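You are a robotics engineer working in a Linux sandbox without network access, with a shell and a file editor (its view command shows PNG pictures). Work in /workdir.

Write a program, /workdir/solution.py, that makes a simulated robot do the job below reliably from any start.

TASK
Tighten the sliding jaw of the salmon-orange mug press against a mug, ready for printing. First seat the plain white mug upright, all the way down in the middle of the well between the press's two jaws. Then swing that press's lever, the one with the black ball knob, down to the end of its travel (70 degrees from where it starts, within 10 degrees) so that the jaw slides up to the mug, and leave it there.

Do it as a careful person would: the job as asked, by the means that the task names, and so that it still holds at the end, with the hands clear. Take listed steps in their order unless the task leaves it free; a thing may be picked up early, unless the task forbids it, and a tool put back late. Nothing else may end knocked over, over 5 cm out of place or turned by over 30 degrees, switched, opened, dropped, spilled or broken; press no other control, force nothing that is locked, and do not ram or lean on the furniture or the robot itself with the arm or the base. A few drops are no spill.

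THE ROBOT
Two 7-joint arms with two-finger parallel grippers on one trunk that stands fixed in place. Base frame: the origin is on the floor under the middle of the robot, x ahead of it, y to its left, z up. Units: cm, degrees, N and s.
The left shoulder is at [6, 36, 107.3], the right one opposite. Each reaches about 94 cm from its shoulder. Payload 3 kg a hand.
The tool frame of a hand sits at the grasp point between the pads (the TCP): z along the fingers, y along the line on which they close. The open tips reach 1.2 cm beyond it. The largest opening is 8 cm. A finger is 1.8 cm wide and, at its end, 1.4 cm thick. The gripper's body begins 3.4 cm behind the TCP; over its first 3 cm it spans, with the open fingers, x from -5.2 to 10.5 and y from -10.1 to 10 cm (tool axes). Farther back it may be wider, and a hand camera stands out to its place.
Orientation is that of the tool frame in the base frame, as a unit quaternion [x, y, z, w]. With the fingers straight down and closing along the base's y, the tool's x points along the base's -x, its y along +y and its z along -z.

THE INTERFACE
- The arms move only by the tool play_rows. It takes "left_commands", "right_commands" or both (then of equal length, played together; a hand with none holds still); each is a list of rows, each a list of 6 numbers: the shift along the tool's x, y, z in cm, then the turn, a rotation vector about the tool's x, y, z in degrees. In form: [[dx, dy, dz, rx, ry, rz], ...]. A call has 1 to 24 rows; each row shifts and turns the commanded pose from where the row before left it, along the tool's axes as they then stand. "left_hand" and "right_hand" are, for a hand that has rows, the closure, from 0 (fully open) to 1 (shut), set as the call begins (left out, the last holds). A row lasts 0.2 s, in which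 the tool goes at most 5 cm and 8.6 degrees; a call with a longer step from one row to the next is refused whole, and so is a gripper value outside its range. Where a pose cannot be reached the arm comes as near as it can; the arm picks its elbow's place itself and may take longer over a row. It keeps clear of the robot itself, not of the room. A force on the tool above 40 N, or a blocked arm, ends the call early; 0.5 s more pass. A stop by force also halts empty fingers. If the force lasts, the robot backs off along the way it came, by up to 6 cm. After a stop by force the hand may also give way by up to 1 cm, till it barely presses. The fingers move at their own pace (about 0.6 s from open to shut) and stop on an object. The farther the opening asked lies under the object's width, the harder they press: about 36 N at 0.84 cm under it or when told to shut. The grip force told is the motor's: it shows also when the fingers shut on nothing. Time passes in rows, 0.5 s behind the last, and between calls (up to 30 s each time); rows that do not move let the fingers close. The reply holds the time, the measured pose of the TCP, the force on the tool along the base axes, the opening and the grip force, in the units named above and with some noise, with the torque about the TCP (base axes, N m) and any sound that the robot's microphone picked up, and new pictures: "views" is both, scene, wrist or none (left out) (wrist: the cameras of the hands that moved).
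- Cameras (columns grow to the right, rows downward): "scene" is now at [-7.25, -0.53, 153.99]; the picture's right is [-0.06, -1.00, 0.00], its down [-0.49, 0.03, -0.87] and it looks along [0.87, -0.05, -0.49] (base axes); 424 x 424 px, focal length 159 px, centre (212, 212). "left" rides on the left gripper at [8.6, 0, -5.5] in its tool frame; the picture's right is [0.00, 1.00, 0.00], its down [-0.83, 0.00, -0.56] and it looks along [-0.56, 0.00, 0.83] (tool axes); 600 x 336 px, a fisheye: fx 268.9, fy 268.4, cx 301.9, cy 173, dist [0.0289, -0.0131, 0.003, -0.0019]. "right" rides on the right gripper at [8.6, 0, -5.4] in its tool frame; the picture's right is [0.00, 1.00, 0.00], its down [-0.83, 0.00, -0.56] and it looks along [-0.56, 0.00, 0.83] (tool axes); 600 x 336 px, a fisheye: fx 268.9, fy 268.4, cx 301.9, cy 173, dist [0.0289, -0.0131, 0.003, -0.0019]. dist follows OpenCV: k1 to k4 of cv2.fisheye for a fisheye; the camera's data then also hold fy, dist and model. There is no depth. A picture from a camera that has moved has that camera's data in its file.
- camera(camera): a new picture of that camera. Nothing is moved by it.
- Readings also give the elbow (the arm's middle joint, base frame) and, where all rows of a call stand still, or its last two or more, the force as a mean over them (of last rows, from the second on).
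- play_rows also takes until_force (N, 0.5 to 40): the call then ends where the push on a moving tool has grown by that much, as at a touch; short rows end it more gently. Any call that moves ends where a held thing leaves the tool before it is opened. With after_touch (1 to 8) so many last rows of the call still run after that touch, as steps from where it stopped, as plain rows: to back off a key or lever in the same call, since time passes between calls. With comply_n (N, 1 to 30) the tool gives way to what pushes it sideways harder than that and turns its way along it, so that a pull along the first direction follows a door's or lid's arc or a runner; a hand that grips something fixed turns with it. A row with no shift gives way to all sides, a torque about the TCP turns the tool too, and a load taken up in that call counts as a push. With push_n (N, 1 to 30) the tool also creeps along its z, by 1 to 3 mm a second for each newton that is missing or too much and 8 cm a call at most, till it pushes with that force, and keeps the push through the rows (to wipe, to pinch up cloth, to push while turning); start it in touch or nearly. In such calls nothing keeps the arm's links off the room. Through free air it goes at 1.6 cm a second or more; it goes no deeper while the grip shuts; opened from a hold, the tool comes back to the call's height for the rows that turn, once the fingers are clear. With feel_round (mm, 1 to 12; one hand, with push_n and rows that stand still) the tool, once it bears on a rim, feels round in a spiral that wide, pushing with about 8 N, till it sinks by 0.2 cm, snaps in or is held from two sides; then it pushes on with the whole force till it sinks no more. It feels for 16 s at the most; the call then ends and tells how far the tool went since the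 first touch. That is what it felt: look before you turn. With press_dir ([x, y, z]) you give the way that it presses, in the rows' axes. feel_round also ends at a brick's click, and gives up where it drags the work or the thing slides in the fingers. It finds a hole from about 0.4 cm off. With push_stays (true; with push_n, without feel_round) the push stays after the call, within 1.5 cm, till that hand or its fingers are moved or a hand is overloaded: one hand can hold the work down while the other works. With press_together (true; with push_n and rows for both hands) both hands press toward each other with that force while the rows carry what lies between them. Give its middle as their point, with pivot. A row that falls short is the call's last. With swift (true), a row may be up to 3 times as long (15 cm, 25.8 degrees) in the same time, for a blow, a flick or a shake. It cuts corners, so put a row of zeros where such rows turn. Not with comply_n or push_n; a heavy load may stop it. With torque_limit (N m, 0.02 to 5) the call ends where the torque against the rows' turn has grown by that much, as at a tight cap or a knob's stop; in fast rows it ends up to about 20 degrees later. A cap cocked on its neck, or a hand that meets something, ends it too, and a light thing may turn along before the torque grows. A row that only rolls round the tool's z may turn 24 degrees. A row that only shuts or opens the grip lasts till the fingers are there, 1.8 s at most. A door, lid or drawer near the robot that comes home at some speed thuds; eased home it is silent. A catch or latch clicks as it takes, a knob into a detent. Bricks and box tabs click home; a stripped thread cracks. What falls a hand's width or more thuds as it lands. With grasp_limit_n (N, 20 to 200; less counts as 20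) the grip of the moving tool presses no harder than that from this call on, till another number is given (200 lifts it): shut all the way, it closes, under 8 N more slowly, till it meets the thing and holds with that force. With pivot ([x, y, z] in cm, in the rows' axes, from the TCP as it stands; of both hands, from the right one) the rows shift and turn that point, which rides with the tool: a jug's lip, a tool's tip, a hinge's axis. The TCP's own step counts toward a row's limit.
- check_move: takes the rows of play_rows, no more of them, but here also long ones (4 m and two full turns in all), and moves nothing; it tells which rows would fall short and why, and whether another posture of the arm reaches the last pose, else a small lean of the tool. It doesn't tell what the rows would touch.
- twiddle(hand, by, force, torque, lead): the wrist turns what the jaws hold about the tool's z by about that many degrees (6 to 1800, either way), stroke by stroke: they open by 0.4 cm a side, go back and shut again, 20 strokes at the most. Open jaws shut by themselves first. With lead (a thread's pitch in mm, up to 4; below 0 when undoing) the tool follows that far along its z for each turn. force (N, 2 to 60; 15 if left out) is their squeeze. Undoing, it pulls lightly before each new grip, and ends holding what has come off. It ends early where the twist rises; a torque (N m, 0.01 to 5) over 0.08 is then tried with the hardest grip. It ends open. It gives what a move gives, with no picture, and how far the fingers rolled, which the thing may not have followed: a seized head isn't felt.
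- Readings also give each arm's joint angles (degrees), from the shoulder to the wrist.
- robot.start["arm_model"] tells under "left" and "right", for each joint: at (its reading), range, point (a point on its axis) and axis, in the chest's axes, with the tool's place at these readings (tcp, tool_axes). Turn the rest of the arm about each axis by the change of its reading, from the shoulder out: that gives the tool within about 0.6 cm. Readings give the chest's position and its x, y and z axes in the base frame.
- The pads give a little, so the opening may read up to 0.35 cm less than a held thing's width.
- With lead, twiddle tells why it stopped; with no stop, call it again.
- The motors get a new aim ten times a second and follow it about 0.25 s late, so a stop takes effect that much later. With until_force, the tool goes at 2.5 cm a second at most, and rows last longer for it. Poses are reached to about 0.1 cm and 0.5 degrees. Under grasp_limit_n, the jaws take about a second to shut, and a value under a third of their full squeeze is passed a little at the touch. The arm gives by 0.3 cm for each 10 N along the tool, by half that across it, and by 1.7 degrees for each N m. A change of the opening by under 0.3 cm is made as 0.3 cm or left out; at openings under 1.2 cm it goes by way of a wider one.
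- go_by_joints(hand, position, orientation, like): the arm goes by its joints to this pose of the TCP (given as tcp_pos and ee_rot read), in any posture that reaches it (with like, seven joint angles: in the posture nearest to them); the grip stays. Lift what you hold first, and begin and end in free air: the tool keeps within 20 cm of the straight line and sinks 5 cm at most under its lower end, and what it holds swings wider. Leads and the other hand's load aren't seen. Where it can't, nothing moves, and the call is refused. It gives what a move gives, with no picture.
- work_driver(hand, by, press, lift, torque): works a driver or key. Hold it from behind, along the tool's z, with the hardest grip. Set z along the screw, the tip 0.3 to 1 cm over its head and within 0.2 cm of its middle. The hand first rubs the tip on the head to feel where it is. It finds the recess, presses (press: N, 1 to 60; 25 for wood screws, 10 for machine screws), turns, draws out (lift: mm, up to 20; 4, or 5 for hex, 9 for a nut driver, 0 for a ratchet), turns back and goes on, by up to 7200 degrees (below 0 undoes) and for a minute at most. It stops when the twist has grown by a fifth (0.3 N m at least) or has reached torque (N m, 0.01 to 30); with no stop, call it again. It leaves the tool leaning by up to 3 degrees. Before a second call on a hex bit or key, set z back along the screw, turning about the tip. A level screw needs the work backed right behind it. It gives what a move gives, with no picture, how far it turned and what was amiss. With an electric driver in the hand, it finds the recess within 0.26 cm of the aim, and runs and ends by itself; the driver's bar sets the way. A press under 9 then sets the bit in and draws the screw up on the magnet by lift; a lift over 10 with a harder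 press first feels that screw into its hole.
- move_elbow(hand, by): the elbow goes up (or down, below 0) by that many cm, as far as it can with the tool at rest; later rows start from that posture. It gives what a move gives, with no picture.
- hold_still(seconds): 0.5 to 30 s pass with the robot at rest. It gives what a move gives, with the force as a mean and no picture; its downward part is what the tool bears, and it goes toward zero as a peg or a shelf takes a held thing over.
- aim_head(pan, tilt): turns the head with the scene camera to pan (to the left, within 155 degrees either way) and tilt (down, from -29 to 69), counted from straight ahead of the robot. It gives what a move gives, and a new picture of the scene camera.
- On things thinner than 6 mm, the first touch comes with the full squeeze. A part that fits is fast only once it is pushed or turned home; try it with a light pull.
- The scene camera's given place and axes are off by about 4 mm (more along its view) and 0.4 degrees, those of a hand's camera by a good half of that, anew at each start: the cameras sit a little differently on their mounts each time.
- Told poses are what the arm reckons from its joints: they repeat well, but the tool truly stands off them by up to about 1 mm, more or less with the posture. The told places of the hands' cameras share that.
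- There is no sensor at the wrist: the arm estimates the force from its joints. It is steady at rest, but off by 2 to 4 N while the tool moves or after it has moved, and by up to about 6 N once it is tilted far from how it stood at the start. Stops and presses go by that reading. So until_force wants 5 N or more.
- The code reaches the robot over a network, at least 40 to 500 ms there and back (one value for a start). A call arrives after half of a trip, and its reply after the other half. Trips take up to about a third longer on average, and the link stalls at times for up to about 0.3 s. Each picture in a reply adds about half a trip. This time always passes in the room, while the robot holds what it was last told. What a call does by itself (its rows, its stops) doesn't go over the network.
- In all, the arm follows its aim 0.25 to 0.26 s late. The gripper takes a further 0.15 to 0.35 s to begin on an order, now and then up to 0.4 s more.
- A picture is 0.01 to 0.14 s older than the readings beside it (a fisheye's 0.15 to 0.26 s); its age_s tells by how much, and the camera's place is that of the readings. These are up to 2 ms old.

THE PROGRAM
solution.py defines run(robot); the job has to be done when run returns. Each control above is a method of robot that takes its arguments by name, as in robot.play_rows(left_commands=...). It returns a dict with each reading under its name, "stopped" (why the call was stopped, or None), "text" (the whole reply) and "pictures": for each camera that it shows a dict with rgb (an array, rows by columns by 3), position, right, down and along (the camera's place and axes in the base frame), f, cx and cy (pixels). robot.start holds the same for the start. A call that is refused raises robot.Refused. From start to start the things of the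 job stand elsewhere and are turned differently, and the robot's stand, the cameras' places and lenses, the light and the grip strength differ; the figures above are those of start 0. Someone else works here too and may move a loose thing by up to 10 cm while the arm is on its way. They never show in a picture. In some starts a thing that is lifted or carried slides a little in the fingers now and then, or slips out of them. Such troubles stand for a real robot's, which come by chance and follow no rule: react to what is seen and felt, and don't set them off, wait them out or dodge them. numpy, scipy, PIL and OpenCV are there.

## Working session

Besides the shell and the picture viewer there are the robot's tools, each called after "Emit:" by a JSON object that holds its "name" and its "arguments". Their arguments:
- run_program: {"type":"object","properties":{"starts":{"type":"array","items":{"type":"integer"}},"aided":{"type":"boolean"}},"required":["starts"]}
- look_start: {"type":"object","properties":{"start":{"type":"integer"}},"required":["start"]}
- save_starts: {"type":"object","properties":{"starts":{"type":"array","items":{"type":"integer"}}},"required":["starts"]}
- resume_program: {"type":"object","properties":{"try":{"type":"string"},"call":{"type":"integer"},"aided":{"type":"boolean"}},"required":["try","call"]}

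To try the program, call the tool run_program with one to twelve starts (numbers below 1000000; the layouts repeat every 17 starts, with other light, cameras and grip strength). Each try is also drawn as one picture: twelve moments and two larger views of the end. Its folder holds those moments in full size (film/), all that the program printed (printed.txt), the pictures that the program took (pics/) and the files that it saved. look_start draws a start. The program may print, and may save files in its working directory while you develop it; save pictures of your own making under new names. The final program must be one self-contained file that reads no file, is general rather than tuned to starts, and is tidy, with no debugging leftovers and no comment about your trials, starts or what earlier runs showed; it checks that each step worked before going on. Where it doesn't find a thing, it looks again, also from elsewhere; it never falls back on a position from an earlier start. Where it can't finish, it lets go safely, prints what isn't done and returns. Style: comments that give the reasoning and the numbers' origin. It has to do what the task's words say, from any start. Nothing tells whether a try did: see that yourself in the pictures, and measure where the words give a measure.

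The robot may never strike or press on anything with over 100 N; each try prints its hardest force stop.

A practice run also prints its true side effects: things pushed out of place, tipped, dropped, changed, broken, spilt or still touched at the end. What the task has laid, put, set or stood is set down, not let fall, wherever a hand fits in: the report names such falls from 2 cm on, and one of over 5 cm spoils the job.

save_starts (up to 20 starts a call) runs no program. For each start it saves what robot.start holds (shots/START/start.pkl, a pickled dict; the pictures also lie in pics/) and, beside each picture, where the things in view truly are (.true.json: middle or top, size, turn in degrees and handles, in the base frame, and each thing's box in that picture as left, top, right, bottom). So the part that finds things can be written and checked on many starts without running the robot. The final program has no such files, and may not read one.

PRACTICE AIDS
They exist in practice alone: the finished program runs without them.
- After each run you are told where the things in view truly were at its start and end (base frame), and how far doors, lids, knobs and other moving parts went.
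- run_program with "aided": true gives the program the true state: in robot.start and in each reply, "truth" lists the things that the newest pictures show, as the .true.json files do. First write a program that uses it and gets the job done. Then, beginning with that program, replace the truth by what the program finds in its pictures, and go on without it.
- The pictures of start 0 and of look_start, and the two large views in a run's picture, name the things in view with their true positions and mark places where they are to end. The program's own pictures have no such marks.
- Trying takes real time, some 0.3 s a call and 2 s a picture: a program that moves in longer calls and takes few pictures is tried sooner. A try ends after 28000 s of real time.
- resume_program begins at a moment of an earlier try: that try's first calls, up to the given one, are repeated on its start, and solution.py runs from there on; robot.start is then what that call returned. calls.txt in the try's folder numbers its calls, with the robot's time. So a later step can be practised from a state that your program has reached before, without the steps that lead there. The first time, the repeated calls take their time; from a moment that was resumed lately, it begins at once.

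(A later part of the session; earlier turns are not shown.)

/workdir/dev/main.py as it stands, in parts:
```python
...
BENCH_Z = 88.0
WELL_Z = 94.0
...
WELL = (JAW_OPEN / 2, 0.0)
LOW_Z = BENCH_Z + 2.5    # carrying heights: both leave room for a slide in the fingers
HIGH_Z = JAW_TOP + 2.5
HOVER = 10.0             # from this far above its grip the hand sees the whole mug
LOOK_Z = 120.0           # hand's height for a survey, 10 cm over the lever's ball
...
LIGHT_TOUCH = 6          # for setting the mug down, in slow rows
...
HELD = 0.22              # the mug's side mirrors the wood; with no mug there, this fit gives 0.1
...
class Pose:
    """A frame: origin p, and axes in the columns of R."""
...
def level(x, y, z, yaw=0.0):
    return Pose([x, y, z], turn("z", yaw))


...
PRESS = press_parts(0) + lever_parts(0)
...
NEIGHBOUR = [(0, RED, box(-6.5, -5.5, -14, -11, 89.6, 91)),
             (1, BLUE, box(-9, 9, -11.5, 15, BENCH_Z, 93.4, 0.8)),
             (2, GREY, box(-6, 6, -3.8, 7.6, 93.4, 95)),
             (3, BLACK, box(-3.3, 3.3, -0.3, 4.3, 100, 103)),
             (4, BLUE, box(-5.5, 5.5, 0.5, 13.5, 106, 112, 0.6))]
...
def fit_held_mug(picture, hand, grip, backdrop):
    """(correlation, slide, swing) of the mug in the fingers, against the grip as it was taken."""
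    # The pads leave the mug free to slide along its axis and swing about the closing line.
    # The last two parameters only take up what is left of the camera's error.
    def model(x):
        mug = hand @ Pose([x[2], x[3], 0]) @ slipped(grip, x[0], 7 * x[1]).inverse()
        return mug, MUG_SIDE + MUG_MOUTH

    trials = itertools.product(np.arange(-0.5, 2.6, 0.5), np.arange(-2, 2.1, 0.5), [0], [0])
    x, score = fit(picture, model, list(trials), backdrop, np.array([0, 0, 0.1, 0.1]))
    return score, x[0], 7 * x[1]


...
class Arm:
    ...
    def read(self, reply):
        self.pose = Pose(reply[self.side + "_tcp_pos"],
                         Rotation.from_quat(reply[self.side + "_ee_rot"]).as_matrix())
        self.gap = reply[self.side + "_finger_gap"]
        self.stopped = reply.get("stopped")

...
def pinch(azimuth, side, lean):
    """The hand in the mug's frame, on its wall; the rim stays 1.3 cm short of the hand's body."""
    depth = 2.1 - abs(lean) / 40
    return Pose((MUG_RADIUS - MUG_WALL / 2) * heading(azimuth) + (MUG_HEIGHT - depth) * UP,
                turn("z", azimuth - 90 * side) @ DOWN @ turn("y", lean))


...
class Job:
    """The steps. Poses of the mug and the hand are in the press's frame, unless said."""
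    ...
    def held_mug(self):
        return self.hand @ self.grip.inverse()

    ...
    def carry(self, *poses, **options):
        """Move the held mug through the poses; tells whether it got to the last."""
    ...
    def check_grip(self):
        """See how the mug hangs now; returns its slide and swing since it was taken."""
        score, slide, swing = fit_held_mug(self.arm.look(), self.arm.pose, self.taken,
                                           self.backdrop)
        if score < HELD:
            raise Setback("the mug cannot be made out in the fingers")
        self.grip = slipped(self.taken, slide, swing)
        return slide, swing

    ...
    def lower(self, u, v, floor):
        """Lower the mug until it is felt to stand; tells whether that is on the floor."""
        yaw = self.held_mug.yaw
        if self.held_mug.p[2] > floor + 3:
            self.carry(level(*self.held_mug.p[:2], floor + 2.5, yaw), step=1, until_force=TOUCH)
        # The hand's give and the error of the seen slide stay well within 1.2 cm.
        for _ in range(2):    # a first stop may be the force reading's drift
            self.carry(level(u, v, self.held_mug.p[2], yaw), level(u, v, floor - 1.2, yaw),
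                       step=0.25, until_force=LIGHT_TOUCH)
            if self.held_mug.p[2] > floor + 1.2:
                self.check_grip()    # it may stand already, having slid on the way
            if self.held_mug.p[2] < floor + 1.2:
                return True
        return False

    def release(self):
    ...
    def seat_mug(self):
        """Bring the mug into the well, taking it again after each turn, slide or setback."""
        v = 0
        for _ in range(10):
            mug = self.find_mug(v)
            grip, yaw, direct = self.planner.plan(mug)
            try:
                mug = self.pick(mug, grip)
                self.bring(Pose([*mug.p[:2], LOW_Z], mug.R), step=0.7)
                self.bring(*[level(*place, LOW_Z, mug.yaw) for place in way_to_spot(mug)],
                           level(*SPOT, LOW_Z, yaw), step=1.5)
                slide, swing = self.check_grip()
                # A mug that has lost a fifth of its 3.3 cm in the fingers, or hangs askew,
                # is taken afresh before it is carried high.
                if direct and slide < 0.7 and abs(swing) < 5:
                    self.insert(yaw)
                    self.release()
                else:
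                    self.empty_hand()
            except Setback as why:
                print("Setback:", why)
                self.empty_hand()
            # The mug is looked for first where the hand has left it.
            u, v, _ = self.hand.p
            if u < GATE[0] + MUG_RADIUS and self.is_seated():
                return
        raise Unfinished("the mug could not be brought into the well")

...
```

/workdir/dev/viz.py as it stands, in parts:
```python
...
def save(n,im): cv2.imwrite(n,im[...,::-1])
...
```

```bash
cd /workdir && cat > t18.py <<'EOF'
import pickle,glob
from dev.main import *
from PIL import Image
L=pickle.load(open('runs/018_start1/log.pkl','rb'))
for k in (16,17,18): print(k,L[k-1]['p'],L[k-1]['gap'])
Image.fromarray(np.hstack([L[k-1]['pic']['rgb'] for k in (17,18)])).save('pics/held_cmp2.png')
EOF
python t18.py
```

```text
16 [ 64.15  -1.6  112.84] 0.41
17 [ 64.21  -1.1  103.26] 0.41
18 [ 54.22 -25.65 100.51] 0.48
```

View /workdir/pics/held_cmp2.png

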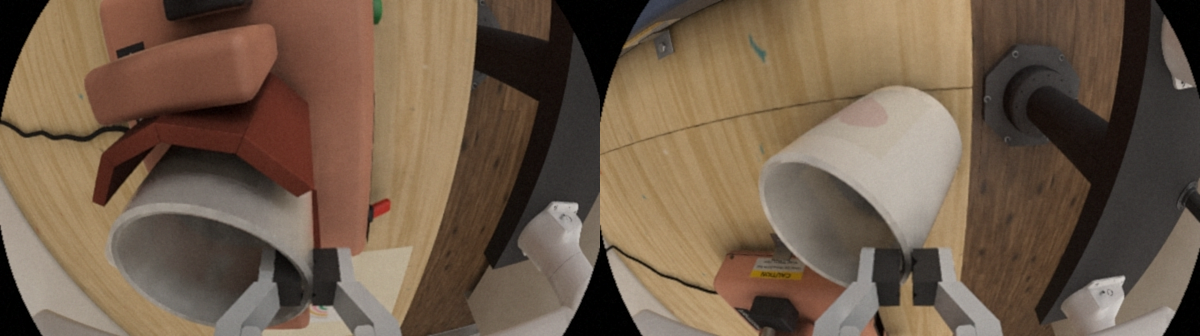

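```bash
cd /workdir && python - <<'EOF'
s=open('dev/main.py').read()
def rep(a,b):
    global s
    assert s.count(a)==1,(s.count(a),a)
    s=s.replace(a,b)
rep('''        # The hand's give and the error of the seen slide stay well within 1.2 cm.
        for _ in range(2):    # a first stop may be the force reading's drift
            self.carry(level(u, v, self.held_mug.p[2], yaw), level(u, v, floor - 1.2, yaw),
                       step=0.25, until_force=LIGHT_TOUCH)
            if self.held_mug.p[2] > floor + 1.2:
                self.check_grip()    # it may stand already, having slid on the way
            if self.held_mug.p[2] < floor + 1.2:
                return True
        return False
''','''        # The hand's give and the error of the seen slide stay well within 1.2 cm.
        for _ in range(2):    # an early stop may be the force reading's drift
            self.carry(level(u, v, self.held_mug.p[2], yaw), level(u, v, floor - 1.2, yaw),
                       step=0.25, until_force=LIGHT_TOUCH)
            if self.held_mug.p[2] < floor + 1.2:
                break
        # A mug that has slid on the way stands that much sooner. One whose foot or handle
        # is caught on a jaw stops over 6 cm short.
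        return self.held_mug.p[2] < floor + OVERLAP
''')
rep('''LOW_Z = BENCH_Z + 2.5 ''','''LOW_Z = BENCH_Z + 2.5 ''')
rep('''HOVER = 10.0 ''','''OVERLAP = 3.3            # the finger tips reach this far down the wall: the most it can slide
HOVER = 10.0 ''')
rep('''    depth = 2.1 - abs(lean) / 40
''','''    depth = OVERLAP - 1.2 - abs(lean) / 40    # the tips lie 1.2 cm beyond the TCP
''')
rep('''                # A mug that has lost a fifth of its 3.3 cm in the fingers, or hangs askew,
                # is taken afresh before it is carried high.
                if direct and slide < 0.7 and abs(swing) < 5:
''','''                # A mug that has slid or hangs askew is taken afresh before it is carried high.
                if direct and slide < OVERLAP / 5 and abs(swing) < 5:
''')
rep('''    trials = itertools.product(np.arange(-0.5, 2.6, 0.5), np.arange(-2, 2.1, 0.5), [0], [0])
''','''    slides, swings = np.arange(-0.5, OVERLAP, 0.5), np.arange(-4, 4.1, 0.5)
    trials = itertools.product(slides, swings, [0], [0])
''')
open('dev/main.py','w').write(s)
EOF
cat > t19.py <<'EOF'
import pickle,glob,time
from dev.main import *
import dev.main_v1 as old
o=[]
for f in sorted(glob.glob('runs/01[78]_*/log.pkl')):
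    for k,s in enumerate(pickle.load(open(f,'rb'))):
        if 'fit_held_mug' not in s['calls']: continue
        hand=Pose(s['p'],s['R']); P=level(*s['press'][0][:2],0,s['press'][1]); B=[(P,PRESS),(P@level(46,2,0),NEIGHBOUR)]
        lean=min((0,12,-12,24,-24),key=lambda l:abs(pinch(0,1,l).R[2,0]-hand.R[2,0]))
        t=time.time()
        sc=sorted((*fit_held_mug(s['pic'],hand,pinch(0,side,lean),B),side) for side in (1,-1)); t=(time.time()-t)/2
        was=old.fit_held_mug(s['pic'],hand,pinch(0,sc[1][3],lean),B)
        if abs(was[1]-sc[1][1])>.15 or abs(was[2]-sc[1][2])>1.2 or sc[1][0]<.35: print(f[5:17],k+1,np.round(was,2),np.round(sc[1][:3],2))
        o.append((hand.p[2],sc[0][0],sc[1][0],t))
o=np.array(o); print('time',o[:,3].mean())
for n,m in (('bench',o[:,0]<96.8),('low',(o[:,0]>96.8)&(o[:,0]<102)),('high',o[:,0]>102)):
    print(n,m.sum(),'true',np.sort(o[m,2])[:5].round(2),'false',np.sort(o[m,1])[-5:].round(2))
EOF
python t19.py
```

```text
017_start82/ 10 [ 0.34 -0.26 -1.25] [ 0.34 -0.27 -1.24]
018_start1/l 17 [  0.2    2.25 -11.06] [  0.23   0.74 -34.22]
018_start1/l 18 [ 0.11  1.   -9.87] [  0.21   7.29 -12.24]
018_start11/ 23 [ 0.29  2.48 -0.15] [ 0.29  2.48 -0.31]
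time 0.7517674898172354
bench 29 true [0.34 0.36 0.36 0.37 0.39] false [0.09 0.1  0.11 0.12 0.12]
low 30 true [0.21 0.29 0.43 0.43 0.44] false [0.08 0.08 0.11 0.11 0.12]
high 18 true [0.23 0.58 0.58 0.59 0.61] false [0.09 0.09 0.1  0.1  0.13]
```

```bash
cd /workdir && python - <<'EOF'
s=open('dev/main.py').read()
def rep(a,b):
    global s
    assert s.count(a)==1,(s.count(a),a)
    s=s.replace(a,b)
rep('''    slides, swings = np.arange(-0.5, OVERLAP, 0.5), np.arange(-4, 4.1, 0.5)
    trials = itertools.product(slides, swings, [0], [0])
''','''    trials = itertools.product(np.arange(-0.5, OVERLAP, 0.5), np.arange(-2, 2.1, 0.5), [0], [0])
''')
rep("        if score < HELD:\n","        if score < HELD or abs(slide) > OVERLAP:\n")
open('dev/main.py','w').write(s)
EOF
awk 'length>100{print FILENAME": "FNR": "length}' dev/main.py
cat > dev/faults3.py <<'EOF'

_low=Job.lower
def _gl(self,u,v,floor):
    if floor==WELL_Z:
        # believe the mug 2.4 cm higher in the fingers than it is, as after an unseen slide
        self.grip=Pose([0,0,-2.4])@self.grip
    r=_low(self,u,v,floor); print('  lower',floor,r,round(self.held_mug.p[2]-floor,2)); return r
Job.lower=_gl
EOF
cat dev/main.py dev/hook.py dev/faults3.py > solution.py
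```

```text
(no output)
```

Emit:
{"name": "run_program", "arguments": {"starts": [1,11], "aided": true}}

```text
start 1: the program ran to its end; ended at 122 s after 57 calls; force stops 0; side effects: none; picture: runs/019_start1/film.png
truly, at the start (base frame, cm): blank mug middle [70.7, -29.5, 92.7], turned -133.0 degrees; mug press well top [68.0, -1.0, 94.0], turned -90.0 degrees; mug press clamp lever middle [68.0, -12.0, 106.2], turned to 0.0 degrees (shut 0.0, open 70.0); foil press lever middle [78.7, -47.0, 128.9], turned to -0.0 degrees (shut 0.0, open 80.0); foil press ram middle [73.0, -47.0, 102.9], slid to -0.0 (shut -0.1, open 5.1); mug press power switch middle [58.0, 7.0, 90.5], turned to -25.0 degrees (shut -25.0, open 25.0); mug press jaw middle [68.0, -7.7, 98.3], slid to 0.0 (shut -0.1, open 2.3); foil press power switch middle [57.5, -41.0, 90.3], turned to -25.0 degrees (shut -25.0, open 25.0); foil press table middle [71.9, -47.0, 94.2], slid to 0.0 (shut 0.0, open 10.0); mug press start button middle [59.1, -10.0, 91.0], slid to -0.0 (shut 0.0, open 0.4)
truly, at the end (base frame, cm): blank mug middle [69.8, -0.6, 98.8], turned 7.0 degrees; mug press well top [68.0, -1.0, 94.0], turned -90.0 degrees; mug press clamp lever middle [59.5, -12.0, 101.1], turned to 61.4 degrees (shut 0.0, open 70.0); mug press jaw middle [68.0, -5.9, 98.3], slid to 1.8 (shut -0.1, open 2.3); mug press start button middle [59.1, -10.0, 91.0], slid to -0.0 (shut 0.0, open 0.4); mug press power switch middle [58.0, 7.0, 90.5], turned to -25.0 degrees (shut -25.0, open 25.0); bandana middle [65.0, 29.0, 88.0], its own corners [[52.0, 42.0, 88.0], [52.0, 16.0, 88.0], [78.0, 16.0, 88.0], [78.0, 42.0, 88.0]], 100% lying open
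truly, parts that move: mug press clamp lever turns from 0 (shut) to 70 (open) degrees: 0 at the start, 0 to 61.7 on the way, 61.4 at the end; foil press lever turns from 0 (shut) to 80 (open) degrees: -0 at the start, -0 to -0 on the way, -0 at the end; foil press ram slides from -1 (shut) to 51 (open) mm: -0 at the start, -0 to -0 on the way, -0 at the end; mug press power switch turns from -25 (shut) to 25 (open) degrees: -25 at the start, -25 to -25 on the way, -25 at the end; mug press jaw slides from -1 (shut) to 23 (open) mm: 0 at the start, 0 to 18.1 on the way, 18 at the end; foil press power switch turns from -25 (shut) to 25 (open) degrees: -25 at the start, -25 to -25 on the way, -25 at the end; foil press table slides from 0 (shut) to 100 (open) mm: 0 at the start, 0 to 0 on the way, 0 at the end; mug press start button slides from 0 (shut) to 4 (open) mm: -0 at the start, -0 to -0 on the way, -0 at the end
  press [68.07 -1.03] -90.0 cam [ 0.05 -0.11 -0.09] right
  4 search_mug c0.71 27.16 4.10 h-43 |true 27.12 3.88 z88.0 h-43 t0
  hover c0.61 27.25 4.03 h-43
  6 held_mug c0.59 s-0.25 w-1.6 gap0.48 |true 27.16 4.11 z88.0 h-40 t0
  7 held_mug c0.67 s-0.12 w-0.8 gap0.48 |true 25.20 -10.13 z90.2 h93 t2
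  8 held_mug c0.66 s0.50 w-0.4 gap0.41 |true 0.73 -0.10 z104.0 h97 t1
  lower 94.0 True 3.14
  9 seated_mug c0.22 [ 0.42  0.01 93.92] h97 |true 0.33 -0.10 z94.0 h97 t0
  10 lever c0.58 61.5
  11 seated_mug c0.29 [-0.17  0.04 94.02] h96 |true -0.20 -0.11 z94.0 h96 t0
Done: the mug is seated and clamped, the lever down by 61 degrees.

start 11: the program ran to its end; ended at 113 s after 55 calls; force stops 0; side effects: none; picture: runs/019_start11/film.png
truly, at the start (base frame, cm): blank mug middle [69.0, 31.5, 92.7], turned 39.0 degrees; mug press well top [55.9, 47.4, 94.0], turned -45.0 degrees; mug press clamp lever middle [63.6, 39.6, 106.2], turned to 0.0 degrees (shut 0.0, open 70.0)
truly, at the end (base frame, cm): blank mug middle [57.1, 48.7, 98.8], turned 40.0 degrees; mug press well top [55.9, 47.4, 94.0], turned -45.0 degrees; mug press clamp lever middle [57.7, 33.6, 101.2], turned to 61.1 degrees (shut 0.0, open 70.0); mug press jaw middle [59.3, 43.9, 98.3], slid to 1.79 (shut -0.1, open 2.3); mug press start button middle [55.9, 34.7, 91.0], slid to -0.0 (shut 0.0, open 0.4); mug press power switch middle [43.1, 45.9, 90.5], turned to -25.0 degrees (shut -25.0, open 25.0); bandana middle [32.5, 66.5, 88.0], its own corners [[14.1, 66.5, 88.0], [32.5, 48.1, 88.0], [50.9, 66.5, 88.0], [32.5, 84.9, 88.0]], 100% lying open
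truly, parts that move: mug press clamp lever turns from 0 (shut) to 70 (open) degrees: 0 at the start, 0 to 61.4 on the way, 61.1 at the end; mug press jaw slides from -1 (shut) to 23 (open) mm: 0 at the start, 0 to 18 on the way, 17.9 at the end; mug press start button slides from 0 (shut) to 4 (open) mm: -0 at the start, -0 to -0 on the way, -0 at the end; mug press power switch turns from -25 (shut) to 25 (open) degrees: -25 at the start, -25 to -25 on the way, -25 at the end; foil press lever turns from 0 (shut) to 80 (open) degrees: -0 at the start, -0 to -0 on the way, -0 at the end; foil press ram slides from -1 (shut) to 51 (open) mm: -0 at the start, -0 to -0 on the way, -0 at the end; foil press power switch turns from -25 (shut) to 25 (open) degrees: -25 at the start, -25 to -25 on the way, -25 at the end; foil press table slides from 0 (shut) to 100 (open) mm: 0 at the start, 0 to 0 on the way, 0 at the end
  press [55.88 47.58] -45.0 cam [-0.5  0.2  0.6] left
  4 search_mug c0.66 20.36 -3.73 h84 |true 20.46 -3.93 z88.0 h84 t0
  hover c0.64 20.52 -3.80 h83
  6 held_mug c0.46 s0.06 w0.0 gap0.52 |true 20.42 -4.07 z88.0 h83 t0
  7 held_mug c0.51 s0.04 w-0.1 gap0.52 |true 25.11 -10.16 z90.5 h88 t0
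  8 held_mug c0.58 s-0.11 w-0.9 gap0.48 |true 0.79 -0.20 z104.8 h86 t0
  lower 94.0 True 2.61
  9 seated_mug c0.23 [ 0.32  0.15 93.9 ] h85 |true 0.40 -0.12 z94.0 h85 t0
  10 lever c0.59 61.0
  11 seated_mug c0.30 [-0.14  0.08 93.96] h85 |true -0.09 -0.20 z94.0 h85 t0
Done: the mug is seated and clamped, the lever down by 61 degrees.
```

```bash
cd /workdir && cp dev/main.py solution.py && grep -nE "pickle|open\(|truth|_L\b|start [0-9]" solution.py; python - <<'EOF'
import ast,collections
src=open('/workdir/solution.py').read(); t=ast.parse(src)
names=collections.Counter(n.id for n in ast.walk(t) if isinstance(n,ast.Name) and isinstance(n.ctx,ast.Load))
attrs={n.attr for n in ast.walk(t) if isinstance(n,ast.Attribute)}
defs=[n.name for n in ast.walk(t) if isinstance(n,(ast.FunctionDef,ast.ClassDef))]+[x.id for n in t.body if isinstance(n,ast.Assign) for g in n.targets for x in ast.walk(g) if isinstance(x,ast.Name)]
print('unused:',[d for d in defs if d not in names and d not in attrs and not d.startswith('__')], len(src.splitlines()))
EOF
md5sum solution.py
```

```text
unused: ['run'] 1003
7d0722cf22f2cc8e05ddc4c498973f0d  solution.py
```

Emit:
{"name": "run_program", "arguments": {"starts": [102,103,104,105,106,107,108,109,110]}}

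```text
start 102: the program ran to its end; ended at 142 s after 55 calls; force stops 0; side effects: none; picture: runs/020_start102/film.png
truly, at the start (base frame, cm): blank mug middle [80.0, -38.4, 92.7], turned -19.0 degrees; mug press well top [78.0, -6.0, 94.0], turned -90.0 degrees; mug press clamp lever middle [78.0, -17.0, 106.2], turned to 0.0 degrees (shut 0.0, open 70.0); foil press lever middle [88.7, -52.0, 128.9], turned to -0.0 degrees (shut 0.0, open 80.0); foil press ram middle [83.0, -52.0, 102.9], slid to -0.0 (shut -0.1, open 5.1); foil press power switch middle [67.5, -46.0, 90.3], turned to -25.0 degrees (shut -25.0, open 25.0); mug press power switch middle [68.0, 2.0, 90.5], turned to -25.0 degrees (shut -25.0, open 25.0)
truly, at the end (base frame, cm): blank mug middle [79.9, -6.1, 98.7], turned -9.0 degrees; mug press well top [78.0, -6.0, 94.0], turned -90.0 degrees; mug press clamp lever middle [69.5, -17.0, 101.1], turned to 61.8 degrees (shut 0.0, open 70.0); mug press jaw middle [78.0, -10.8, 98.3], slid to 1.81 (shut -0.1, open 2.3); mug press start button middle [69.1, -15.0, 91.0], slid to -0.0 (shut 0.0, open 0.4); mug press power switch middle [68.0, 2.0, 90.5], turned to -25.0 degrees (shut -25.0, open 25.0)
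truly, parts that move: mug press clamp lever turns from 0 (shut) to 70 (open) degrees: 0 at the start, 0 to 62.2 on the way, 61.8 at the end; foil press lever turns from 0 (shut) to 80 (open) degrees: -0 at the start, -0 to -0 on the way, -0 at the end; foil press ram slides from -1 (shut) to 51 (open) mm: -0 at the start, -0 to -0 on the way, -0 at the end; foil press power switch turns from -25 (shut) to 25 (open) degrees: -25 at the start, -25 to -25 on the way, -25 at the end; mug press power switch turns from -25 (shut) to 25 (open) degrees: -25 at the start, -25 to -25 on the way, -25 at the end; mug press jaw slides from -1 (shut) to 23 (open) mm: 0 at the start, 0 to 18.2 on the way, 18.1 at the end; mug press start button slides from 0 (shut) to 4 (open) mm: -0 at the start, -0 to -0 on the way, -0 at the end; foil press table slides from 0 (shut) to 100 (open) mm: 0 at the start, 0 to 0 on the way, 0 at the end
Done: the mug is seated and clamped, the lever down by 61 degrees.

start 103: the program ran to its end; ended at 160 s after 75 calls; force stops 0; side effects: none; picture: runs/020_start103/film.png
truly, at the start (base frame, cm): blank mug middle [70.7, -29.4, 92.7], turned -133.0 degrees; mug press well top [68.0, -1.0, 94.0], turned -90.0 degrees; mug press clamp lever middle [68.0, -12.0, 106.2], turned to 0.0 degrees (shut 0.0, open 70.0); foil press lever middle [78.7, -47.0, 128.9], turned to -0.0 degrees (shut 0.0, open 80.0); foil press ram middle [73.0, -47.0, 102.9], slid to -0.0 (shut -0.1, open 5.1); foil press power switch middle [57.5, -41.0, 90.3], turned to -25.0 degrees (shut -25.0, open 25.0); foil press table middle [71.9, -47.0, 94.2], slid to 0.0 (shut 0.0, open 10.0); mug press jaw middle [68.0, -7.7, 98.3], slid to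 0.0 (shut -0.1, open 2.3); mug press power switch middle [58.0, 7.0, 90.5], turned to -25.0 degrees (shut -25.0, open 25.0); eyelet press lever middle [70.1, -83.0, 125.6], turned to -0.0 degrees (shut 0.0, open 80.0); mug press start button middle [59.1, -10.0, 91.0], slid to -0.0 (shut 0.0, open 0.4)
truly, at the end (base frame, cm): blank mug middle [69.9, -0.8, 98.8], turned 1.0 degrees; mug press well top [68.0, -1.0, 94.0], turned -90.0 degrees; mug press clamp lever middle [59.5, -12.0, 101.1], turned to 61.2 degrees (shut 0.0, open 70.0); mug press jaw middle [68.0, -5.9, 98.3], slid to 1.79 (shut -0.1, open 2.3); mug press start button middle [59.1, -10.0, 91.0], slid to -0.0 (shut 0.0, open 0.4); mug press power switch middle [58.0, 7.0, 90.5], turned to -25.0 degrees (shut -25.0, open 25.0); bandana middle [65.0, 29.0, 88.0], its own corners [[52.0, 42.0, 88.0], [52.0, 16.0, 88.0], [78.0, 16.0, 88.0], [78.0, 42.0, 88.0]], 100% lying open
truly, parts that move: mug press clamp lever turns from 0 (shut) to 70 (open) degrees: 0 at the start, 0 to 61.4 on the way, 61.2 at the end; foil press lever turns from 0 (shut) to 80 (open) degrees: -0 at the start, -0 to -0 on the way, -0 at the end; foil press ram slides from -1 (shut) to 51 (open) mm: -0 at the start, -0 to -0 on the way, -0 at the end; foil press power switch turns from -25 (shut) to 25 (open) degrees: -25 at the start, -25 to -25 on the way, -25 at the end; foil press table slides from 0 (shut) to 100 (open) mm: 0 at the start, 0 to 0 on the way, 0 at the end; mug press jaw slides from -1 (shut) to 23 (open) mm: 0 at the start, 0 to 18 on the way, 17.9 at the end; mug press power switch turns from -25 (shut) to 25 (open) degrees: -25 at the start, -25 to -25 on the way, -25 at the end; eyelet press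 lever turns from 0 (shut) to 80 (open) degrees: -0 at the start, -0 to -0 on the way, -0 at the end
Done: the mug is seated and clamped, the lever down by 61 degrees.

start 104: the program ran to its end; ended at 116 s after 56 calls; force stops 0; side effects: none; picture: runs/020_start104/film.png
truly, at the start (base frame, cm): blank mug middle [27.0, -72.0, 92.7], turned 159.0 degrees; mug press well top [50.9, -52.3, 94.0], turned -135.0 degrees; mug press clamp lever middle [43.1, -60.1, 106.2], turned to 0.0 degrees (shut 0.0, open 70.0); mug press jaw middle [46.2, -57.1, 98.3], slid to 0.0 (shut -0.1, open 2.3); mug press start button middle [38.2, -52.4, 91.0], slid to -0.0 (shut 0.0, open 0.4); mug press power switch middle [49.5, -39.6, 90.5], turned to -25.0 degrees (shut -25.0, open 25.0)
truly, at the end (base frame, cm): blank mug middle [52.3, -53.5, 98.7], turned -46.0 degrees; mug press well top [50.9, -52.3, 94.0], turned -135.0 degrees; mug press clamp lever middle [37.1, -54.1, 101.2], turned to 61.2 degrees (shut 0.0, open 70.0); mug press jaw middle [47.4, -55.8, 98.3], slid to 1.79 (shut -0.1, open 2.3); mug press start button middle [38.2, -52.4, 91.0], slid to -0.0 (shut 0.0, open 0.4); mug press power switch middle [49.5, -39.6, 90.5], turned to -25.0 degrees (shut -25.0, open 25.0); bandana middle [70.0, -29.0, 88.0], its own corners [[70.0, -10.6, 88.0], [51.6, -29.0, 88.0], [70.0, -47.4, 88.0], [88.4, -29.0, 88.0]], 100% lying open
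truly, parts that move: mug press clamp lever turns from 0 (shut) to 70 (open) degrees: 0 at the start, 0 to 61.5 on the way, 61.2 at the end; mug press jaw slides from -1 (shut) to 23 (open) mm: 0 at the start, 0 to 18 on the way, 17.9 at the end; mug press start button slides from 0 (shut) to 4 (open) mm: -0 at the start, -0 to -0 on the way, -0 at the end; mug press power switch turns from -25 (shut) to 25 (open) degrees: -25 at the start, -25 to -25 on the way, -25 at the end; foil press lever turns from 0 (shut) to 80 (open) degrees: -0 at the start, -0 to -0 on the way, -0 at the end; foil press ram slides from -1 (shut) to 51 (open) mm: -0 at the start, -0 to -0 on the way, -0 at the end; foil press power switch turns from -25 (shut) to 25 (open) degrees: -25 at the start, -25 to -25 on the way, -25 at the end; foil press table slides from 0 (shut) to 100 (open) mm: 0 at the start, 0 to 0 on the way, 0 at the end
Done: the mug is seated and clamped, the lever down by 61 degrees.

start 105: the program ran to its end; ended at 167 s after 75 calls; force stops 0; side effects: none; picture: runs/020_start105/film.png
truly, at the start (base frame, cm): blank mug middle [79.4, -20.3, 92.7], turned -152.0 degrees; mug press well top [78.0, -1.0, 94.0], turned -90.0 degrees; mug press clamp lever middle [78.0, -12.0, 106.2], turned to 0.0 degrees (shut 0.0, open 70.0); foil press lever middle [88.7, -47.0, 128.9], turned to -0.0 degrees (shut 0.0, open 80.0); foil press ram middle [83.0, -47.0, 102.9], slid to -0.0 (shut -0.1, open 5.1); foil press power switch middle [67.5, -41.0, 90.3], turned to -25.0 degrees (shut -25.0, open 25.0)
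truly, at the end (base frame, cm): blank mug middle [79.9, -1.0, 98.8], turned -5.0 degrees; mug press well top [78.0, -1.0, 94.0], turned -90.0 degrees; mug press clamp lever middle [69.5, -12.0, 101.2], turned to 61.2 degrees (shut 0.0, open 70.0); mug press jaw middle [78.0, -5.9, 98.3], slid to 1.79 (shut -0.1, open 2.3); mug press start button middle [69.1, -10.0, 91.0], slid to -0.0 (shut 0.0, open 0.4); mug press power switch middle [68.0, 7.0, 90.5], turned to -25.0 degrees (shut -25.0, open 25.0)
truly, parts that move: mug press clamp lever turns from 0 (shut) to 70 (open) degrees: 0 at the start, 0 to 61.5 on the way, 61.2 at the end; foil press lever turns from 0 (shut) to 80 (open) degrees: -0 at the start, -0 to -0 on the way, -0 at the end; foil press ram slides from -1 (shut) to 51 (open) mm: -0 at the start, -0 to -0 on the way, -0 at the end; foil press power switch turns from -25 (shut) to 25 (open) degrees: -25 at the start, -25 to -25 on the way, -25 at the end; mug press jaw slides from -1 (shut) to 23 (open) mm: 0 at the start, 0 to 18 on the way, 17.9 at the end; mug press start button slides from 0 (shut) to 4 (open) mm: -0 at the start, -0 to -0 on the way, -0 at the end; mug press power switch turns from -25 (shut) to 25 (open) degrees: -25 at the start, -25 to -25 on the way, -25 at the end; foil press table slides from 0 (shut) to 100 (open) mm: 0 at the start, 0 to 0 on the way, 0 at the end
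Done: the mug is seated and clamped, the lever down by 61 degrees.

start 106: the program ran to its end; ended at 200 s after 76 calls; force stops 0; side effects: none; picture: runs/020_start106/film.png
truly, at the start (base frame, cm): blank mug middle [77.3, -21.8, 92.7], turned -70.0 degrees; mug press well top [73.0, 4.0, 94.0], turned -90.0 degrees; mug press clamp lever middle [73.0, -7.0, 106.2], turned to 0.0 degrees (shut 0.0, open 70.0); foil press lever middle [83.7, -42.0, 128.9], turned to -0.0 degrees (shut 0.0, open 80.0); foil press ram middle [78.0, -42.0, 102.9], slid to -0.0 (shut -0.1, open 5.1); foil press power switch middle [62.5, -36.0, 90.3], turned to -25.0 degrees (shut -25.0, open 25.0)
truly, at the end (base frame, cm): blank mug middle [74.9, 4.1, 98.8], turned -5.0 degrees; mug press clamp lever middle [64.5, -7.0, 101.2], turned to 61.1 degrees (shut 0.0, open 70.0); mug press jaw middle [73.0, -0.9, 98.3], slid to 1.79 (shut -0.1, open 2.3); mug press start button middle [64.1, -5.0, 91.0], slid to -0.0 (shut 0.0, open 0.4); mug press power switch middle [63.0, 12.0, 90.5], turned to -25.0 degrees (shut -25.0, open 25.0)
truly, parts that move: mug press clamp lever turns from 0 (shut) to 70 (open) degrees: 0 at the start, 0 to 61.4 on the way, 61.1 at the end; foil press lever turns from 0 (shut) to 80 (open) degrees: -0 at the start, -0 to -0 on the way, -0 at the end; foil press ram slides from -1 (shut) to 51 (open) mm: -0 at the start, -0 to -0 on the way, -0 at the end; foil press power switch turns from -25 (shut) to 25 (open) degrees: -25 at the start, -25 to -25 on the way, -25 at the end; mug press jaw slides from -1 (shut) to 23 (open) mm: 0 at the start, 0 to 18 on the way, 17.9 at the end; mug press start button slides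 from 0 (shut) to 4 (open) mm: -0 at the start, -0 to -0 on the way, -0 at the end; mug press power switch turns from -25 (shut) to 25 (open) degrees: -25 at the start, -25 to -25 on the way, -25 at the end; foil press table slides from 0 (shut) to 100 (open) mm: 0 at the start, 0 to 0 on the way, 0 at the end
Done: the mug is seated and clamped, the lever down by 60 degrees.

start 107: the program ran to its end; ended at 164 s after 73 calls; force stops 0; side effects: none; picture: runs/020_start107/film.png
truly, at the start (base frame, cm): blank mug middle [37.8, -73.7, 92.7], turned 16.0 degrees; mug press well top [58.0, -52.3, 94.0], turned -135.0 degrees; mug press clamp lever middle [50.2, -60.1, 106.2], turned to 0.0 degrees (shut 0.0, open 70.0); mug press jaw middle [53.2, -57.1, 98.3], slid to 0.0 (shut -0.1, open 2.3); mug press start button middle [45.3, -52.4, 91.0], slid to -0.0 (shut 0.0, open 0.4)
truly, at the end (base frame, cm): blank mug middle [59.3, -53.6, 98.8], turned -50.0 degrees; mug press well top [58.0, -52.3, 94.0], turned -135.0 degrees; mug press clamp lever middle [44.2, -54.1, 101.2], turned to 61.2 degrees (shut 0.0, open 70.0); mug press jaw middle [54.5, -55.8, 98.3], slid to 1.79 (shut -0.1, open 2.3); mug press start button middle [45.3, -52.4, 91.0], slid to -0.0 (shut 0.0, open 0.4); mug press power switch middle [56.5, -39.6, 90.5], turned to -25.0 degrees (shut -25.0, open 25.0); bandana middle [77.1, -29.0, 88.0], its own corners [[77.1, -10.6, 88.0], [58.7, -29.0, 88.0], [77.1, -47.4, 88.0], [95.5, -29.0, 88.0]], 100% lying open
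truly, parts that move: mug press clamp lever turns from 0 (shut) to 70 (open) degrees: 0 at the start, 0 to 61.4 on the way, 61.2 at the end; mug press jaw slides from -1 (shut) to 23 (open) mm: 0 at the start, 0 to 18 on the way, 17.9 at the end; mug press start button slides from 0 (shut) to 4 (open) mm: -0 at the start, -0 to -0 on the way, -0 at the end; mug press power switch turns from -25 (shut) to 25 (open) degrees: -25 at the start, -25 to -25 on the way, -25 at the end; foil press ram slides from -1 (shut) to 51 (open) mm: -0 at the start, -0 to -0 on the way, -0 at the end; foil press power switch turns from -25 (shut) to 25 (open) degrees: -25 at the start, -25 to -25 on the way, -25 at the end; foil press table slides from 0 (shut) to 100 (open) mm: 0 at the start, 0 to 0 on the way, 0 at the end; foil press lever turns from 0 (shut) to 80 (open) degrees: -0 at the start, -0 to -0 on the way, -0 at the end
Done: the mug is seated and clamped, the lever down by 61 degrees.

start 108: the program ran to its end; ended at 171 s after 76 calls; force stops 0; side effects: none; picture: runs/020_start108/film.png
truly, at the start (base frame, cm): blank mug middle [61.9, -30.1, 92.7], turned -125.0 degrees; mug press well top [68.0, -1.0, 94.0], turned -90.0 degrees; mug press clamp lever middle [68.0, -12.0, 106.2], turned to 0.0 degrees (shut 0.0, open 70.0); foil press lever middle [78.7, -47.0, 128.9], turned to -0.0 degrees (shut 0.0, open 80.0); mug press jaw middle [68.0, -7.7, 98.3], slid to 0.0 (shut -0.1, open 2.3); mug press power switch middle [58.0, 7.0, 90.5], turned to -25.0 degrees (shut -25.0, open 25.0)
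truly, at the end (base frame, cm): blank mug middle [69.9, -1.0, 98.8], turned -7.0 degrees; mug press well top [68.0, -1.0, 94.0], turned -90.0 degrees; mug press clamp lever middle [59.5, -12.0, 101.1], turned to 61.5 degrees (shut 0.0, open 70.0); mug press jaw middle [68.0, -5.9, 98.3], slid to 1.8 (shut -0.1, open 2.3); mug press start button middle [59.1, -10.0, 91.0], slid to -0.0 (shut 0.0, open 0.4); mug press power switch middle [58.0, 7.0, 90.5], turned to -25.0 degrees (shut -25.0, open 25.0); bandana middle [65.0, 29.0, 88.0], its own corners [[52.0, 42.0, 88.0], [52.0, 16.0, 88.0], [78.0, 16.0, 88.0], [78.0, 42.0, 88.0]], 100% lying open
truly, parts that move: mug press clamp lever turns from 0 (shut) to 70 (open) degrees: 0 at the start, 0 to 61.7 on the way, 61.5 at the end; foil press lever turns from 0 (shut) to 80 (open) degrees: -0 at the start, -0 to -0 on the way, -0 at the end; mug press jaw slides from -1 (shut) to 23 (open) mm: 0 at the start, 0 to 18.1 on the way, 18 at the end; mug press power switch turns from -25 (shut) to 25 (open) degrees: -25 at the start, -25 to -25 on the way, -25 at the end; mug press start button slides from 0 (shut) to 4 (open) mm: -0 at the start, -0 to -0 on the way, -0 at the end; foil press ram slides from -1 (shut) to 51 (open) mm: -0 at the start, -0 to -0 on the way, -0 at the end; foil press power switch turns from -25 (shut) to 25 (open) degrees: -25 at the start, -25 to -25 on the way, -25 at the end; foil press table slides from 0 (shut) to 100 (open) mm: 0 at the start, 0 to 0 on the way, 0 at the end
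Done: the mug is seated and clamped, the lever down by 61 degrees.

start 109: the program ran to its end; ended at 128 s after 54 calls; force stops 0; side effects: none; picture: runs/020_start109/film.png
truly, at the start (base frame, cm): blank mug middle [31.8, -68.1, 92.7], turned -56.0 degrees; mug press well top [47.4, -55.9, 94.0], turned -135.0 degrees; mug press clamp lever middle [39.6, -63.6, 106.2], turned to 0.0 degrees (shut 0.0, open 70.0); mug press jaw middle [42.7, -60.6, 98.3], slid to 0.0 (shut -0.1, open 2.3); mug press start button middle [34.7, -55.9, 91.0], slid to -0.0 (shut 0.0, open 0.4); mug press power switch middle [45.9, -43.1, 90.5], turned to -25.0 degrees (shut -25.0, open 25.0)
truly, at the end (base frame, cm): blank mug middle [48.8, -57.1, 98.8], turned -46.0 degrees; mug press well top [47.4, -55.9, 94.0], turned -135.0 degrees; mug press clamp lever middle [33.6, -57.7, 101.2], turned to 61.2 degrees (shut 0.0, open 70.0); mug press jaw middle [43.9, -59.3, 98.3], slid to 1.79 (shut -0.1, open 2.3); mug press start button middle [34.7, -55.9, 91.0], slid to -0.0 (shut 0.0, open 0.4); mug press power switch middle [45.9, -43.1, 90.5], turned to -25.0 degrees (shut -25.0, open 25.0); bandana middle [66.5, -32.5, 88.0], its own corners [[66.5, -14.1, 88.0], [48.1, -32.5, 88.0], [66.5, -50.9, 88.0], [84.9, -32.5, 88.0]], 100% lying open
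truly, parts that move: mug press clamp lever turns from 0 (shut) to 70 (open) degrees: 0 at the start, 0 to 61.6 on the way, 61.2 at the end; mug press jaw slides from -1 (shut) to 23 (open) mm: 0 at the start, 0 to 18 on the way, 17.9 at the end; mug press start button slides from 0 (shut) to 4 (open) mm: -0 at the start, -0 to -0 on the way, -0 at the end; mug press power switch turns from -25 (shut) to 25 (open) degrees: -25 at the start, -25 to -25 on the way, -25 at the end; foil press ram slides from -1 (shut) to 51 (open) mm: -0 at the start, -0 to -0 on the way, -0 at the end; foil press power switch turns from -25 (shut) to 25 (open) degrees: -25 at the start, -25 to -25 on the way, -25 at the end; foil press table slides from 0 (shut) to 100 (open) mm: 0 at the start, 0 to 0 on the way, 0 at the end; foil press lever turns from 0 (shut) to 80 (open) degrees: -0 at the start, -0 to -0 on the way, -0 at the end
Done: the mug is seated and clamped, the lever down by 61 degrees.

start 110: the program ran to its end; ended at 110 s after 54 calls; force stops 0; side effects: none; picture: runs/020_start110/film.png
truly, at the start (base frame, cm): blank mug middle [19.4, -71.7, 92.7], turned 103.0 degrees; mug press well top [43.8, -52.3, 94.0], turned -135.0 degrees; mug press clamp lever middle [36.0, -60.1, 106.2], turned to 0.0 degrees (shut 0.0, open 70.0); mug press jaw middle [39.1, -57.1, 98.3], slid to 0.0 (shut -0.1, open 2.3); paint bottle middle [76.2, -64.3, 150.0], turned -138.0 degrees
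truly, at the end (base frame, cm): blank mug middle [42.8, -50.7, 98.8], turned 128.0 degrees; mug press well top [43.8, -52.3, 94.0], turned -135.0 degrees; mug press clamp lever middle [30.1, -54.1, 101.1], turned to 61.4 degrees (shut 0.0, open 70.0); mug press jaw middle [40.4, -55.8, 98.3], slid to 1.8 (shut -0.1, open 2.3); mug press start button middle [31.2, -52.4, 91.0], slid to -0.0 (shut 0.0, open 0.4); mug press power switch middle [42.4, -39.6, 90.5], turned to -25.0 degrees (shut -25.0, open 25.0); bandana middle [62.9, -29.0, 88.0], its own corners [[62.9, -10.6, 88.0], [44.5, -29.0, 88.0], [62.9, -47.4, 88.0], [81.3, -29.0, 88.0]], 100% lying open
truly, parts that move: mug press clamp lever turns from 0 (shut) to 70 (open) degrees: 0 at the start, 0 to 61.7 on the way, 61.4 at the end; mug press jaw slides from -1 (shut) to 23 (open) mm: 0 at the start, 0 to 18.1 on the way, 18 at the end; mug press start button slides from 0 (shut) to 4 (open) mm: -0 at the start, -0 to -0 on the way, -0 at the end; mug press power switch turns from -25 (shut) to 25 (open) degrees: -25 at the start, -25 to -25 on the way, -25 at the end; foil press ram slides from -1 (shut) to 51 (open) mm: -0 at the start, -0 to -0 on the way, -0 at the end; foil press power switch turns from -25 (shut) to 25 (open) degrees: -25 at the start, -25 to -25 on the way, -25 at the end; foil press table slides from 0 (shut) to 100 (open) mm: 0 at the start, 0 to 0 on the way, 0 at the end; foil press lever turns from 0 (shut) to 80 (open) degrees: -0 at the start, -0 to -0 on the way, -0 at the end
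Done: the mug is seated and clamped, the lever down by 60 degrees.
```

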